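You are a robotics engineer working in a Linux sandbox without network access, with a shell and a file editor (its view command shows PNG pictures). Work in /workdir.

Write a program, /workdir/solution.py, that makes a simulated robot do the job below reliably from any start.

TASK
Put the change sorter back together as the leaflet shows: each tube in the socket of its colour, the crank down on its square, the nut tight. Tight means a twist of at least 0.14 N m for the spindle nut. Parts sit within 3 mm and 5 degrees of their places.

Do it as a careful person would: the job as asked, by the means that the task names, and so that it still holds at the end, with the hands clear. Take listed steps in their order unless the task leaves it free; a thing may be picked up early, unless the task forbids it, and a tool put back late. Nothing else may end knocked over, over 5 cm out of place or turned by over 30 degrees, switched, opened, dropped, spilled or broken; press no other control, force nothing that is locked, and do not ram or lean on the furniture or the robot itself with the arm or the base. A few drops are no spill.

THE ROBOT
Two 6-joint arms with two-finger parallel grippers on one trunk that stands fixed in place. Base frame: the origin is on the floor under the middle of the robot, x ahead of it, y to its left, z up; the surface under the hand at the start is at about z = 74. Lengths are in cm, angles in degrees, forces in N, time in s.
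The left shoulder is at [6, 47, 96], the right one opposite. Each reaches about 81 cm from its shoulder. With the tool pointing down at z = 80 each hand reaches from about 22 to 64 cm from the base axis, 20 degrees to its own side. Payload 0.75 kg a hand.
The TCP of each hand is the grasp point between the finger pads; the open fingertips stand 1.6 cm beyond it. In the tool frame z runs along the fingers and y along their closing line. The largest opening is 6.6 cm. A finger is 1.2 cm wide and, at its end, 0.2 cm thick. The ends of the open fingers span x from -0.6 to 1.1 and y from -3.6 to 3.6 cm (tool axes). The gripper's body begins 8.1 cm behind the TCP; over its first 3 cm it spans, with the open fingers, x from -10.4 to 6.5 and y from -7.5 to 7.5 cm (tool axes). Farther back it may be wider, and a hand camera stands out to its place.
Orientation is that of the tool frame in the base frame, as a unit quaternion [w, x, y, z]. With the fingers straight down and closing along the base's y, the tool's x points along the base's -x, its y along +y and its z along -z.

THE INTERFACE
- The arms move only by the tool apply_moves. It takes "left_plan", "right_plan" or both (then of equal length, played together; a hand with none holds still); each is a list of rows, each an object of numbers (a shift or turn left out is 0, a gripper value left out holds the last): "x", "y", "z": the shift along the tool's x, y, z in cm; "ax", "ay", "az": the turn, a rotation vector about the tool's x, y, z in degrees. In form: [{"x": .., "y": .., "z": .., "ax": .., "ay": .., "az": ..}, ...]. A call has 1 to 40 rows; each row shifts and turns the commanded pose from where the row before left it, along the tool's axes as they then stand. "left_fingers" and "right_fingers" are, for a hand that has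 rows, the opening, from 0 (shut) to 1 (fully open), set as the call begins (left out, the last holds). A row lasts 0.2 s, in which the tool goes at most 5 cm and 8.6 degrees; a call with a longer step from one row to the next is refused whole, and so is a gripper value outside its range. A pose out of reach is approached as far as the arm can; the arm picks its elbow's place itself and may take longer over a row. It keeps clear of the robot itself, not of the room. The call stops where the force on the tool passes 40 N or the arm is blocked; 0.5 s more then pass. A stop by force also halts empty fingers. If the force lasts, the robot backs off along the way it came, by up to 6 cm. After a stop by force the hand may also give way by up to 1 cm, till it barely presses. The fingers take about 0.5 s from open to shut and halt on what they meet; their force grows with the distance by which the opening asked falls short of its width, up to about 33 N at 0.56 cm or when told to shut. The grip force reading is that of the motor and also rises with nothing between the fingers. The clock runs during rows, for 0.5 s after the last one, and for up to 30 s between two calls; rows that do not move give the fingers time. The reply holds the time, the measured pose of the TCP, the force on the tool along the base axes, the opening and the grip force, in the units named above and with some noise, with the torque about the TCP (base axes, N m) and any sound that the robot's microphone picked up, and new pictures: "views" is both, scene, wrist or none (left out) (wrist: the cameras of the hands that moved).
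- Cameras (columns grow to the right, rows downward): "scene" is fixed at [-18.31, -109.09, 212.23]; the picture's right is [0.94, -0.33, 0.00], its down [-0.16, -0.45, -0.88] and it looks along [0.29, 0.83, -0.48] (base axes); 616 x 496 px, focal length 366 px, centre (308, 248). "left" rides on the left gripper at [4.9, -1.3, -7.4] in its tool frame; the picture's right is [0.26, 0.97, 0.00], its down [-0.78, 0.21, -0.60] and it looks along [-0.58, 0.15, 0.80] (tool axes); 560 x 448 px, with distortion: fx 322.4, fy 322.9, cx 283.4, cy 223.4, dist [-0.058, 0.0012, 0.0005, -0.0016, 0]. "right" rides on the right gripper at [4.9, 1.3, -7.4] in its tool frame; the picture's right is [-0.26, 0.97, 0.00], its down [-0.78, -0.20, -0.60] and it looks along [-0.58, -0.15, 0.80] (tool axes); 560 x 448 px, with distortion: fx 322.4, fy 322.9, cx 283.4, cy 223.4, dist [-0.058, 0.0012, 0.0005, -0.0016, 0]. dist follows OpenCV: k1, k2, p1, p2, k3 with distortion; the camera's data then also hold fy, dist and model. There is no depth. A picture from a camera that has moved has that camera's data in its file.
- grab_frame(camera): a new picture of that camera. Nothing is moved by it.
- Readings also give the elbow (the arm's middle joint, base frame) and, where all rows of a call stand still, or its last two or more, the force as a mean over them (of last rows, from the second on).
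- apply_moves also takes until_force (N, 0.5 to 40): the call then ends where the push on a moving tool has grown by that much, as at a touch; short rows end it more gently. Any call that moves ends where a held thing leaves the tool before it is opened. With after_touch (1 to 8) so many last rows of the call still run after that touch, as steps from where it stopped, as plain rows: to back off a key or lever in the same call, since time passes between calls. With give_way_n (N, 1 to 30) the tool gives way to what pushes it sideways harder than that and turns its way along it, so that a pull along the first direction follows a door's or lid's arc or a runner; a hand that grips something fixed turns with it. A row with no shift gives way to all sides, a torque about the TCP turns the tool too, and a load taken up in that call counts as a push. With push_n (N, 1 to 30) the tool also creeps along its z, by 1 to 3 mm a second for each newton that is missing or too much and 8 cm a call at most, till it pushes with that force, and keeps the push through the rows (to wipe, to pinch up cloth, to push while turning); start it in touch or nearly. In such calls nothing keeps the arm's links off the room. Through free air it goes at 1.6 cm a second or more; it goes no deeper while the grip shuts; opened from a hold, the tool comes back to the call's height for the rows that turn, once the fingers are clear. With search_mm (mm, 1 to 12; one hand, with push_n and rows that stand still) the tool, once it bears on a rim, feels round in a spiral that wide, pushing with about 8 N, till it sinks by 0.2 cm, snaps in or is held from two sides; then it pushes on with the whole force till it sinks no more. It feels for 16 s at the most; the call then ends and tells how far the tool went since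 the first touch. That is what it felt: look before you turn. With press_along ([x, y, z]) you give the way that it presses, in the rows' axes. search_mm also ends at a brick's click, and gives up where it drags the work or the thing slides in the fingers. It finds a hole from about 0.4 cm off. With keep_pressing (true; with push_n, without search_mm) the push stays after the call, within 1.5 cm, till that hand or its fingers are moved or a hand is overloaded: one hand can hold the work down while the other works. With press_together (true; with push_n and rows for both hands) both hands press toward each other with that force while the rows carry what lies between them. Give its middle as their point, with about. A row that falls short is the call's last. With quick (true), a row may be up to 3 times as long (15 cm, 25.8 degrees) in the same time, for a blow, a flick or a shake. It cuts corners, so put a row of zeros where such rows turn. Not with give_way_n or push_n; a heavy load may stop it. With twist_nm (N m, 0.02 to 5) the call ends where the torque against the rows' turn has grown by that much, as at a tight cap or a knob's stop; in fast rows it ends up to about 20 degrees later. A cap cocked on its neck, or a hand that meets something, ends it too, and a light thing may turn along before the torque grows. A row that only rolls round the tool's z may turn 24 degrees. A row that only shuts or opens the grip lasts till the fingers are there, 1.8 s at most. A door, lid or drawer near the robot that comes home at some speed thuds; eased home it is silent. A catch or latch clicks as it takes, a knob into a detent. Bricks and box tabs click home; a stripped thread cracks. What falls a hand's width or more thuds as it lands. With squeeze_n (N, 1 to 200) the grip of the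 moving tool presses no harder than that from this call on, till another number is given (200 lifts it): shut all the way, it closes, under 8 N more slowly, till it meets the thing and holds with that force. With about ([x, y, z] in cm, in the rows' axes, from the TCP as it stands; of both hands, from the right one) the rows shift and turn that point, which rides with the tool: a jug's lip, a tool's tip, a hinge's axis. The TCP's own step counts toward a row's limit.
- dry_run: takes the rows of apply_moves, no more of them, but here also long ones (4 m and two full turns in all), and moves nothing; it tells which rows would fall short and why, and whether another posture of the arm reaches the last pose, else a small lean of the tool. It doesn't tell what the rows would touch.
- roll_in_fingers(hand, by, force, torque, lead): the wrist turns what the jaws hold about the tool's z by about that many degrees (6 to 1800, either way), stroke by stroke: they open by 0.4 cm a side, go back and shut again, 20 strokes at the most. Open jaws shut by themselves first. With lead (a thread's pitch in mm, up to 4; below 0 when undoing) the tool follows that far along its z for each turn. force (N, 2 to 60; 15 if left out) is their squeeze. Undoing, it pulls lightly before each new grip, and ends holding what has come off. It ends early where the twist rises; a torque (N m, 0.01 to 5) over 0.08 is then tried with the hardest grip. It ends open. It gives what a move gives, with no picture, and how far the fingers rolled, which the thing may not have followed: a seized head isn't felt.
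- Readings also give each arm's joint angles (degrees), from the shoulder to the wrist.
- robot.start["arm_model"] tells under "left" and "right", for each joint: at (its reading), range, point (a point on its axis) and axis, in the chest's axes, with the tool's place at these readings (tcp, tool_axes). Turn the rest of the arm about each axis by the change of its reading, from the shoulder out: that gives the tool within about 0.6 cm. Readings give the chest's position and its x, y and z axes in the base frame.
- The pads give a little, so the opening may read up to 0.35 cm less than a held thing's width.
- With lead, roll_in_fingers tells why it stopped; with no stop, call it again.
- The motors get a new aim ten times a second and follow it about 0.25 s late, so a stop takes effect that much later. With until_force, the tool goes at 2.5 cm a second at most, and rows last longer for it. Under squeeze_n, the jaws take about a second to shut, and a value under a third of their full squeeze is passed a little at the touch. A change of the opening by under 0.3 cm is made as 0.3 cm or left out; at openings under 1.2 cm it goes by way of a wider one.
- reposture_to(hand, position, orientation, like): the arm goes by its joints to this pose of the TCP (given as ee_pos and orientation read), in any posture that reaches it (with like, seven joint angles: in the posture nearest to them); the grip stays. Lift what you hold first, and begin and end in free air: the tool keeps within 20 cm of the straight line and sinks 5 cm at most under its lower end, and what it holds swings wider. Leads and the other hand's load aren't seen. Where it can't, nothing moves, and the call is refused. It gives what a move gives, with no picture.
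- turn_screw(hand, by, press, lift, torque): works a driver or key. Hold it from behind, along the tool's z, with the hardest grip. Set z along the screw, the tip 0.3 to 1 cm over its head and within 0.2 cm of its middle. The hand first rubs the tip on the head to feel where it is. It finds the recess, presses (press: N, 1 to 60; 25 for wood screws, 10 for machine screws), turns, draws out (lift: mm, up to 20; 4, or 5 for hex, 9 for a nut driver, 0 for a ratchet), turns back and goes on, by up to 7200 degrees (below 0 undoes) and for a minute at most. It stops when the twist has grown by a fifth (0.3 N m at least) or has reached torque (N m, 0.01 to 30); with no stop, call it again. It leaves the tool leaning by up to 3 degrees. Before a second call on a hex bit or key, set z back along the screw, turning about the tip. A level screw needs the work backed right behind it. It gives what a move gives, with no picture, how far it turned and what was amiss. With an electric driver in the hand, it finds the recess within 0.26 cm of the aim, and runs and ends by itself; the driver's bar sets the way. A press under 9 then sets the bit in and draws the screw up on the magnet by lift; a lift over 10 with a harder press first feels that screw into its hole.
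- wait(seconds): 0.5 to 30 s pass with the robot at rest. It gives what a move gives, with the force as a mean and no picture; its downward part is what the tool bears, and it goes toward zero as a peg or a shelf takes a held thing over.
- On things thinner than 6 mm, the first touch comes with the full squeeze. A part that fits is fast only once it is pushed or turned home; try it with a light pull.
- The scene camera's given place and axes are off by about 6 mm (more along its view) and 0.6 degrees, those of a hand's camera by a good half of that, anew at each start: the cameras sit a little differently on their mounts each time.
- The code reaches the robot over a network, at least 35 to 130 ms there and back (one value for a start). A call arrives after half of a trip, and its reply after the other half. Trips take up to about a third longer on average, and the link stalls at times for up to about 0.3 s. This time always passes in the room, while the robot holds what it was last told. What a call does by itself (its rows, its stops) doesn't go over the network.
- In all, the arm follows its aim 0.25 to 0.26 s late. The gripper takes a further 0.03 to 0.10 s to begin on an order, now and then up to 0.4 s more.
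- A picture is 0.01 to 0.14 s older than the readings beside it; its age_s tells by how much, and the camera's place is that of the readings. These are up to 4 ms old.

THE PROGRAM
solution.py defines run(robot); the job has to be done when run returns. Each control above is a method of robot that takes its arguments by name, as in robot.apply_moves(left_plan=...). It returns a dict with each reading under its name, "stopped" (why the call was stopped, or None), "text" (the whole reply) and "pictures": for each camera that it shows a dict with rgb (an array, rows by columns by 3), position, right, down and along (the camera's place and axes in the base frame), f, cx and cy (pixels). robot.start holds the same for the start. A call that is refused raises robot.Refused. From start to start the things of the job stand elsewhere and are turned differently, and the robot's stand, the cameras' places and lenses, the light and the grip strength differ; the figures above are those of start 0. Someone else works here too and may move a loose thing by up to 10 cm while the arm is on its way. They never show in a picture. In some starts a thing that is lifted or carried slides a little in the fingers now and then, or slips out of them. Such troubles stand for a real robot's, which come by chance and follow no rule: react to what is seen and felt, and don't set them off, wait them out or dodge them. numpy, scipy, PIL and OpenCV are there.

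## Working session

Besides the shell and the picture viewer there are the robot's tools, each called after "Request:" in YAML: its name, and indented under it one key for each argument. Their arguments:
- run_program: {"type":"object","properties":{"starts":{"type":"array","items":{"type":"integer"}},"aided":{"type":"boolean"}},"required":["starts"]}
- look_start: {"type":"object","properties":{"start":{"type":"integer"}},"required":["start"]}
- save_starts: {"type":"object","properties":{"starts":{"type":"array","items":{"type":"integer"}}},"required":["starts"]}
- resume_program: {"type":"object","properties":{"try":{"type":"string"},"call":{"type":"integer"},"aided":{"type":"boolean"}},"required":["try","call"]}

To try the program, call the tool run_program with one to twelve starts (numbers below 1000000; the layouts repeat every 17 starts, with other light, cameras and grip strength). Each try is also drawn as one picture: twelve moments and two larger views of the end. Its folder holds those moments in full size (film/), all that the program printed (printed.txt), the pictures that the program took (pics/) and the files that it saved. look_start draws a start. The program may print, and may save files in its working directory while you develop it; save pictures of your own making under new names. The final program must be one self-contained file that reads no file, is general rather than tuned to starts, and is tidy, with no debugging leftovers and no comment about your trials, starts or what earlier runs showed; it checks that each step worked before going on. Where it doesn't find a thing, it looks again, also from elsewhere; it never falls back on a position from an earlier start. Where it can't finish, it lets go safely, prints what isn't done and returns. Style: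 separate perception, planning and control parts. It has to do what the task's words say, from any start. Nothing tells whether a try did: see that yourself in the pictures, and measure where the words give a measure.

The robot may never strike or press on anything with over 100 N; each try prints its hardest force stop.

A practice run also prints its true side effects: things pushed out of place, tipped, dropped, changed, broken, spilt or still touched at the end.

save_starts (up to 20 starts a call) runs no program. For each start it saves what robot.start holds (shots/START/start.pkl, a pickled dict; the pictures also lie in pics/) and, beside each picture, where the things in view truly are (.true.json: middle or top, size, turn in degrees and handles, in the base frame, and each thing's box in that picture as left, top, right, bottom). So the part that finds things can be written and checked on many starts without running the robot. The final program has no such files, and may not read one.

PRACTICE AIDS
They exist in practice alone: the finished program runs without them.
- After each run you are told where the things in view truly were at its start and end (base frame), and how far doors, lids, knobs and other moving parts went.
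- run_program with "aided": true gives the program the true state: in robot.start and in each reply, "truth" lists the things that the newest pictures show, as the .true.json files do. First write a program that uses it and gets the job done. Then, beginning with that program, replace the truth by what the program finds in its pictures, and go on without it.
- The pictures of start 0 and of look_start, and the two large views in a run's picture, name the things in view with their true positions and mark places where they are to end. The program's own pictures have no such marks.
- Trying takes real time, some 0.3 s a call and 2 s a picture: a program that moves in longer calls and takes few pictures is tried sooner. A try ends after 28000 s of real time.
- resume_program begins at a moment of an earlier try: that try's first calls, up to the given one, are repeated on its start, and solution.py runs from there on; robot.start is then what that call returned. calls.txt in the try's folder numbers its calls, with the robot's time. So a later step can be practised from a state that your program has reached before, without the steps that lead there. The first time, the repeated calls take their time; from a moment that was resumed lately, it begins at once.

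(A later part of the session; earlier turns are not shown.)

View /workdir/v/r.png

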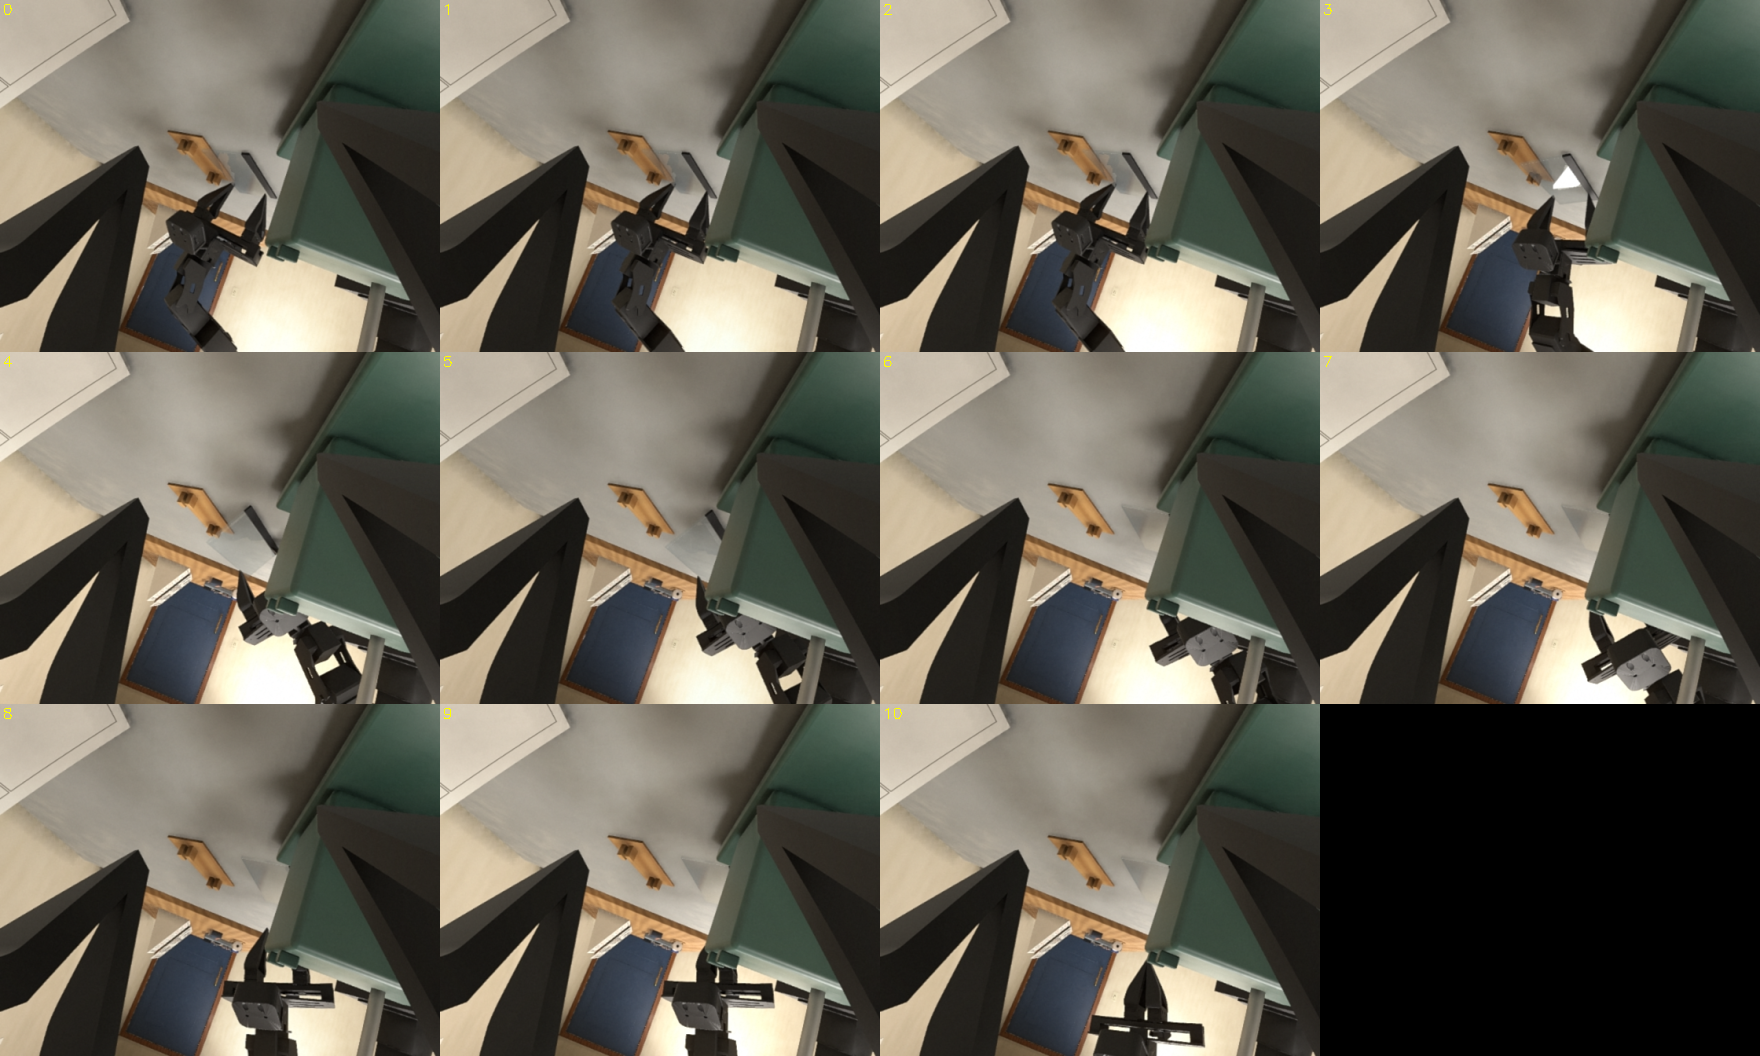

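View /workdir/v/l.png

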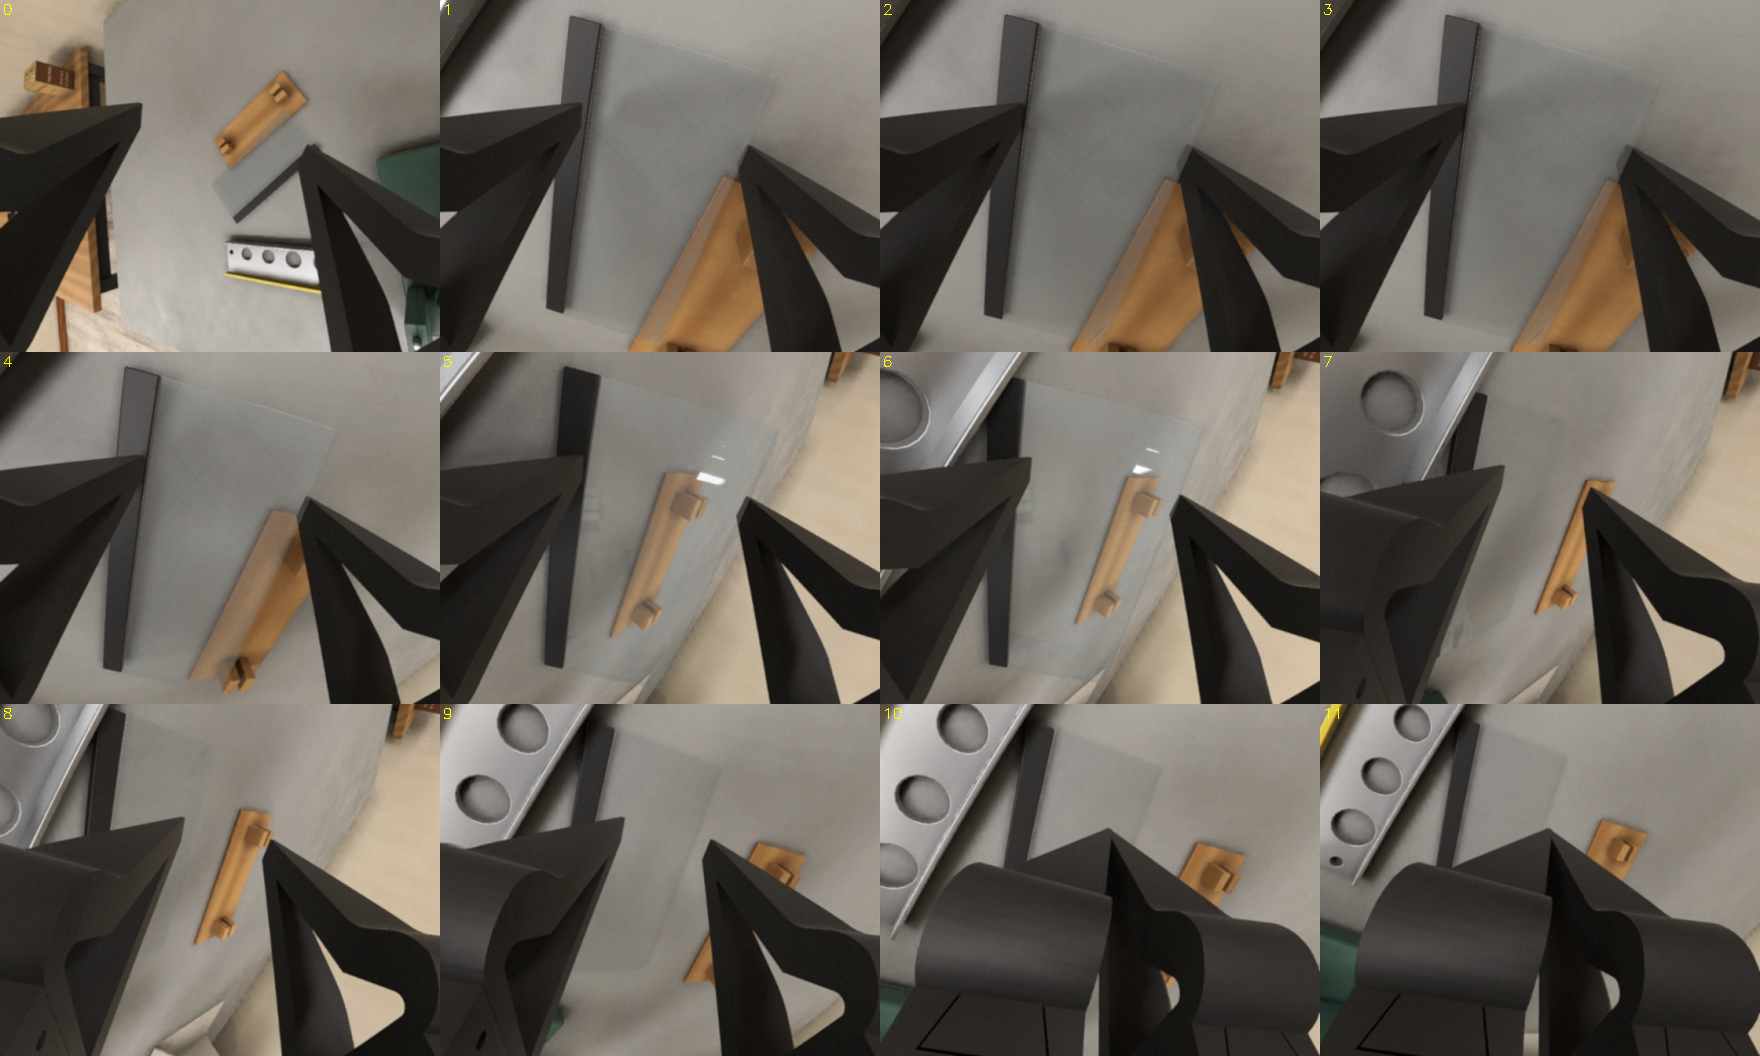

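```bash
cd /workdir; ls; ls src dev; wc -l src/*
```

```text
dev
pics
runs
shots
solution.py
src
src_old1
src_old10
src_old11
src_old12
src_old13
src_old14
src_old15
src_old2
src_old3
src_old4
src_old5
src_old6
src_old7
src_old8
src_old9
start0
surveys
v
dev:
b1.py
b2.py
b3.py
b4.py
b5.py
ba.py
base_fit.pkl
base_fit2.pkl
bench_survey.py
bmodel.py
c1.py
c2.py
c3.py
c4.py
cal.py
cal2.py
calls.py
camu.py
carry.py
cmp_surv.py
crop.py
crop2.py
d1.py
d2.py
d3.py
e1.py
e10.py
e11.py
e12.py
e13.py
e14.py
e15.py
e16.py
e17.py
e18.py
e19.py
e2.py
e20.py
e21.py
e22.py
e23.py
e24.py
e25.py
e26.py
e27.py
e28.py
e29.py
e3.py
e4.py
e5.py
e6.py
e7.py
e8.py
e9.py
edges.py
exlib.py
f1.py
f2.py
final.py
final_058.py
final_065.py
final_071.py
fing.pkl
fit_bowl.pkl
fit_crank.pkl
fit_disc.pkl
fit_nut.pkl
fit_rail.pkl
fit_shield.pkl
fit_stand.pkl
fit_tube.pkl
g1.py
g2.py
hsv.pkl
hsv2.pkl
k1.py
k2.py
k3.py
k4.py
k5.py
k6.py
landstat.py
lastpics.py
lay.py
lib.py
mk.sh
mkcp.py
mksurv.py
ml.py
mon.sh
mont.py
p1.py
p2.py
p3.py
p3r.py
p4.py
p5.py
pmodel.py
r_base.py
r_shield.py
rec.py
refit.py
replay.py
s1.py
s2.py
s3.py
s4.npy
s4.py
s5.py
slides.py
sm.sh
snaps.py
sub.py
t2.py
t429.py
t433.py
t461.py
t462.py
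t_376.py
t_borne.py
t_crank.py
t_discyaw.py
t_drag.py
t_err.py
t_fall.py
t_find.py
t_flip.py
t_heal.py
t_l.py
t_map.py
t_map2.py
t_mem.py
t_miss.py
t_move.py
t_new.py
t_nut.py
t_plan.py
t_plate.py
t_plate2.py
t_search.py
t_slide.py
t_slide2.py
t_square.py
t_surv.py
t_surv0.py
t_swing.py
t_swung.py
t_syn.py
t_tab.py
t_tmp.py
trk.py
v1.py
v2.py
v3.py
v4.py
w1.py
w2.py

src:
a_geometry.py
b_parts.py
c_robot.py
d_perception.py
d_world.py
e_planning.py
f_control.py
g_workbench.py
h_delivery.py
i_tightening.py
j_assembly.py
   223 src/a_geometry.py
   218 src/b_parts.py
   166 src/c_robot.py
   244 src/d_perception.py
   628 src/d_world.py
   494 src/e_planning.py
   120 src/f_control.py
   187 src/g_workbench.py
   204 src/h_delivery.py
   205 src/i_tightening.py
   390 src/j_assembly.py
  3079 total
run 039: crank play +-4.5..5.3 deg -> Centring step added; rec.pkl files >40MB were lost in a restart
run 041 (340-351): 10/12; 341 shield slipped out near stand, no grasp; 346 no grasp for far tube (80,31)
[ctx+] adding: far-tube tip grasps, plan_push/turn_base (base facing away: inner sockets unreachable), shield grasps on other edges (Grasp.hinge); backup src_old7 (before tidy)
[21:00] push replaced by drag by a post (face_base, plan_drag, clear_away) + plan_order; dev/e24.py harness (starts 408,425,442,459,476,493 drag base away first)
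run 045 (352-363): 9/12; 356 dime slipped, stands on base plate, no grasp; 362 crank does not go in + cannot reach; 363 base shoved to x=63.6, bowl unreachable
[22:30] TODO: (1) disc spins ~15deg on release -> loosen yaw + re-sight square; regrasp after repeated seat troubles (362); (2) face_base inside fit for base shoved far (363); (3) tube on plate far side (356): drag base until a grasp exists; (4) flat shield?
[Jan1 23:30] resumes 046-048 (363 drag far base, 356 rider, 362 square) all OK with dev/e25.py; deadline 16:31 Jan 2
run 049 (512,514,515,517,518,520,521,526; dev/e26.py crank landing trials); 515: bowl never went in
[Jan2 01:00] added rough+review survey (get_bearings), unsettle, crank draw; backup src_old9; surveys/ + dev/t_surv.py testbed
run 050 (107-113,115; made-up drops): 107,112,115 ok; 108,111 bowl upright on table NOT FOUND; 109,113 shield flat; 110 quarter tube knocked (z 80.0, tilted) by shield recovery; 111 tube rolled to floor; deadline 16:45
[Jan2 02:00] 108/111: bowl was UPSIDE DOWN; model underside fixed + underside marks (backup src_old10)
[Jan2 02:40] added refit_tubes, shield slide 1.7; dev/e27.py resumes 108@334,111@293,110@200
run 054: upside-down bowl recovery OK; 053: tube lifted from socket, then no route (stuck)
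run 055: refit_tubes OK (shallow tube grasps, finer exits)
run 056 (364-375): 370,373,374,375 cut off (cause?), others look ok
056: cut-offs = OOM (12 ran in parallel, 4 GB) -> reduce peak memory
[Jan2 05:35] 376 fixes in (is_borne, hints, askew, held cover); backup src_old12; run 058 = first FINAL build (388-399)
run 058 (388-399, FINAL build): 12/12 printed success, side effects none; verify 390, 392 pics
058 verified 12/12 (dev/final_058.py = that build; restore it if later work is unfinished). 059 = dev build 398 + 400-411
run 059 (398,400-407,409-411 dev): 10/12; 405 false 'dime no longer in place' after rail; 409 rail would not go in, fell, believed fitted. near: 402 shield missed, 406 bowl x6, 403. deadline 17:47
[Jan2 07:30] 409: rail moved ~5 cm along its length between looks 195 and 197; backup src_old13 = final_058
[Jan2 07:50] added find_slid, shunning, tip opening, refit guard; resumes 409/402/406/405 next
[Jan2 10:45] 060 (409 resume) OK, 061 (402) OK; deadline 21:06
062 (406), 063 (405) OK; next batch 064 = 412-423 dev
run 064 (412-423 dev): 12/12 by truth
[21:25] date past 21:06 after API wait; solution.py = FINAL build (dev/final_065.py); run 065 = 424,426,427,428
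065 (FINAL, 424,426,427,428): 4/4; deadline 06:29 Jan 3
dev/e28.py = plain logging driver; 066 = 429-440 dev
[Jan3 03:50] 071 FINAL 10/12 (461 shield flat, 462 crank upside down); backup src_old15 = final_071; trying crank pitch righting + shield flip-and-catch
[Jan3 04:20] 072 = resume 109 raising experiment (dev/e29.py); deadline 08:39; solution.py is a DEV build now
```

```bash
cd /workdir; cat dev/e29.py; cat dev/e28.py; cat dev/mk.sh; cat dev/final.py
```

```text
# dev: shield raising experiment
import re as _re
_S=int(_re.search(r'start(\d+)',_os.getcwd()).group(1))
RESUME={109:('050_start109',197)}
def snap(j,tag,hands=HANDS):
    b=j.bench;r=b.robot.apply_moves(views='wrist',**{h+'_plan':[{}] for h in hands})
    for a in b.arms.values(): a.note(r)
    note('snap',tag,'open',r['left_gripper_width'],'gf',r['left_gripper_force'],'F',r['left_force'])
def experiment(j):
    bench,world=j.bench,j.world
    raising=plan_raising(world.linkages.values(),world.pose('shield'),bench.obstacles(without=['shield']))
    hand=raising.hand;arm,linkage=bench.arms[hand],world.linkages[hand];note('raising',raising.cost,hand,raising.style,raising.foot[:3,3])
    local=inverse(world.pose('shield'))@raising.foot
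    def foot(): return world.pose('table')@upright(world.pose('shield')@local)
    def tools(stages): return foot()@raising_tools(stages,*raising.style)
    def start(back): return tools(RAISING)[0]@shift(z=-back)
    def go(first,last,press,**o):
        count=int(np.abs(np.diff(RAISING[first:last+1]*[1,1,8,8,8],axis=0)).max(1).sum()/3)+2
        steps=np.linspace(first,last,count)[1:]
        stages=np.array([np.interp(steps,range(len(RAISING)),c) for c in RAISING.T]).T
        T=tools(stages);path=[]
        for stage,joints in zip(stages,linkage.solve(T)):
            way=-(foot()@turn('x',max(stage[0],70)))[:3,1]
            path.append(joints+press*linkage.bend(joints,foot()[:3,3],way))
        try: arm.follow(path,learn=False,relax=False,**o)
        except Trouble as e: note('TROUBLE',e)
        note('went',first,last,'off',pose_twist(inverse(T[-1])@world.pose(hand)),'open',arm.opening,arm.reply[hand+'_force'])
    bench.make_way(hand,linkage.solve(tools(RAISING)))
    pts=np.vstack([bench.points_on('shield',40),bench.points_on('shield',40)+[0,0,5]])
    assert bench.travel(hand,linkage.solve(start(APPROACH)),6.4)
    bench.view('right',pts,np.ones(len(pts)),ViewStyle((25,50),(45,80),False),ahead=linkage.solve(tools(RAISING)))
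    note(bench.look(*HANDS));bench.glide(hand,start(3.5));note(bench.look(hand),world.pose('shield')[:3,2])
    bench.settle(hand,start(1.0),0.15,tries=2);checkpoint('above')
    bench.glide(hand,start(0),0.4,learn=False)
    go(0,1,0);snap(j,'touch')
    go(1,2,8);snap(j,'press')
    arm.set_fingers(5.6,squeeze_n=4);snap(j,'squeeze')
    go(2,3,8);snap(j,'20')
    go(3,5,8);snap(j,'56')
    go(5,6,5,**{hand+'_fingers':3.5/6.6,'squeeze_n':3});snap(j,'80')
    go(6,7,5);snap(j,'108')
    go(7,8,0);snap(j,'off')
    go(8,10,0);snap(j,'caught')
    arm.shut();snap(j,'shut')
    bench.glide(hand,shift(z=5)@world.pose(hand),1.0);snap(j,'lifted')
def run(robot):
    try:
        r,n=RESUME[_S]
        j=begin(robot,(r,n));j.bench.vision.searches={}
        for a in j.bench.arms.values(): a.take_over()
        j.recover()
        for _ in range(2): note(j.bench.inspect('left','shield'))
        checkpoint('inspected')
        experiment(j)
    except Exception: note(_tb.format_exc());print('CRASH')
# dev: full job with logs; resumes
RESUME={}
def run(robot):
    try:
        if robot.start['clock']>5:
            import re
            r,n,todo=RESUME[int(re.search(r'start(\d+)',_os.getcwd()).group(1))]
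            j=begin(robot,(r,n));j.bench.vision.searches={}
            for a in j.bench.arms.values(): a.take_over()
            j.recover()
            if j.bench.vision.searches: j.bench.look('right')
            try:
                for n in todo: j.fit(n);checkpoint('done '+n)
            except (Trouble,Defeat) as e: note('TROUBLE',e)
            j.withdraw()
        else:
            undone=begin(robot).run();note('UNDONE',undone);print('undone',undone)
    except Exception: note(_tb.format_exc());print('CRASH')
#!/bin/sh
cd /workdir; cat src/*.py dev/rec.py $1 > solution.py; python3 -c "import ast;ast.parse(open('solution.py').read())"
"""builds the final solution.py: src without the dev notes"""
import glob,re,ast,sys
s=''.join(open(f).read() for f in sorted(glob.glob('/workdir/src/*.py')))
s=re.sub(r'(?m)^\s*(note|checkpoint)\(.*\)\n','',s) if False else ''.join(l for l in s.splitlines(True) if not re.match(r'\s*(note\(|checkpoint\(|self\.log\b)',l))
s=re.sub(r"except Trouble as trouble:\n(?!\s*print)","except Trouble:\n",s)
s=re.sub(r'\n\n+(# =+\n# )',r'\n\n\n\1',s)
ast.parse(s);open(sys.argv[1] if sys.argv[1:] else '/workdir/solution.py','w').write(s)
```

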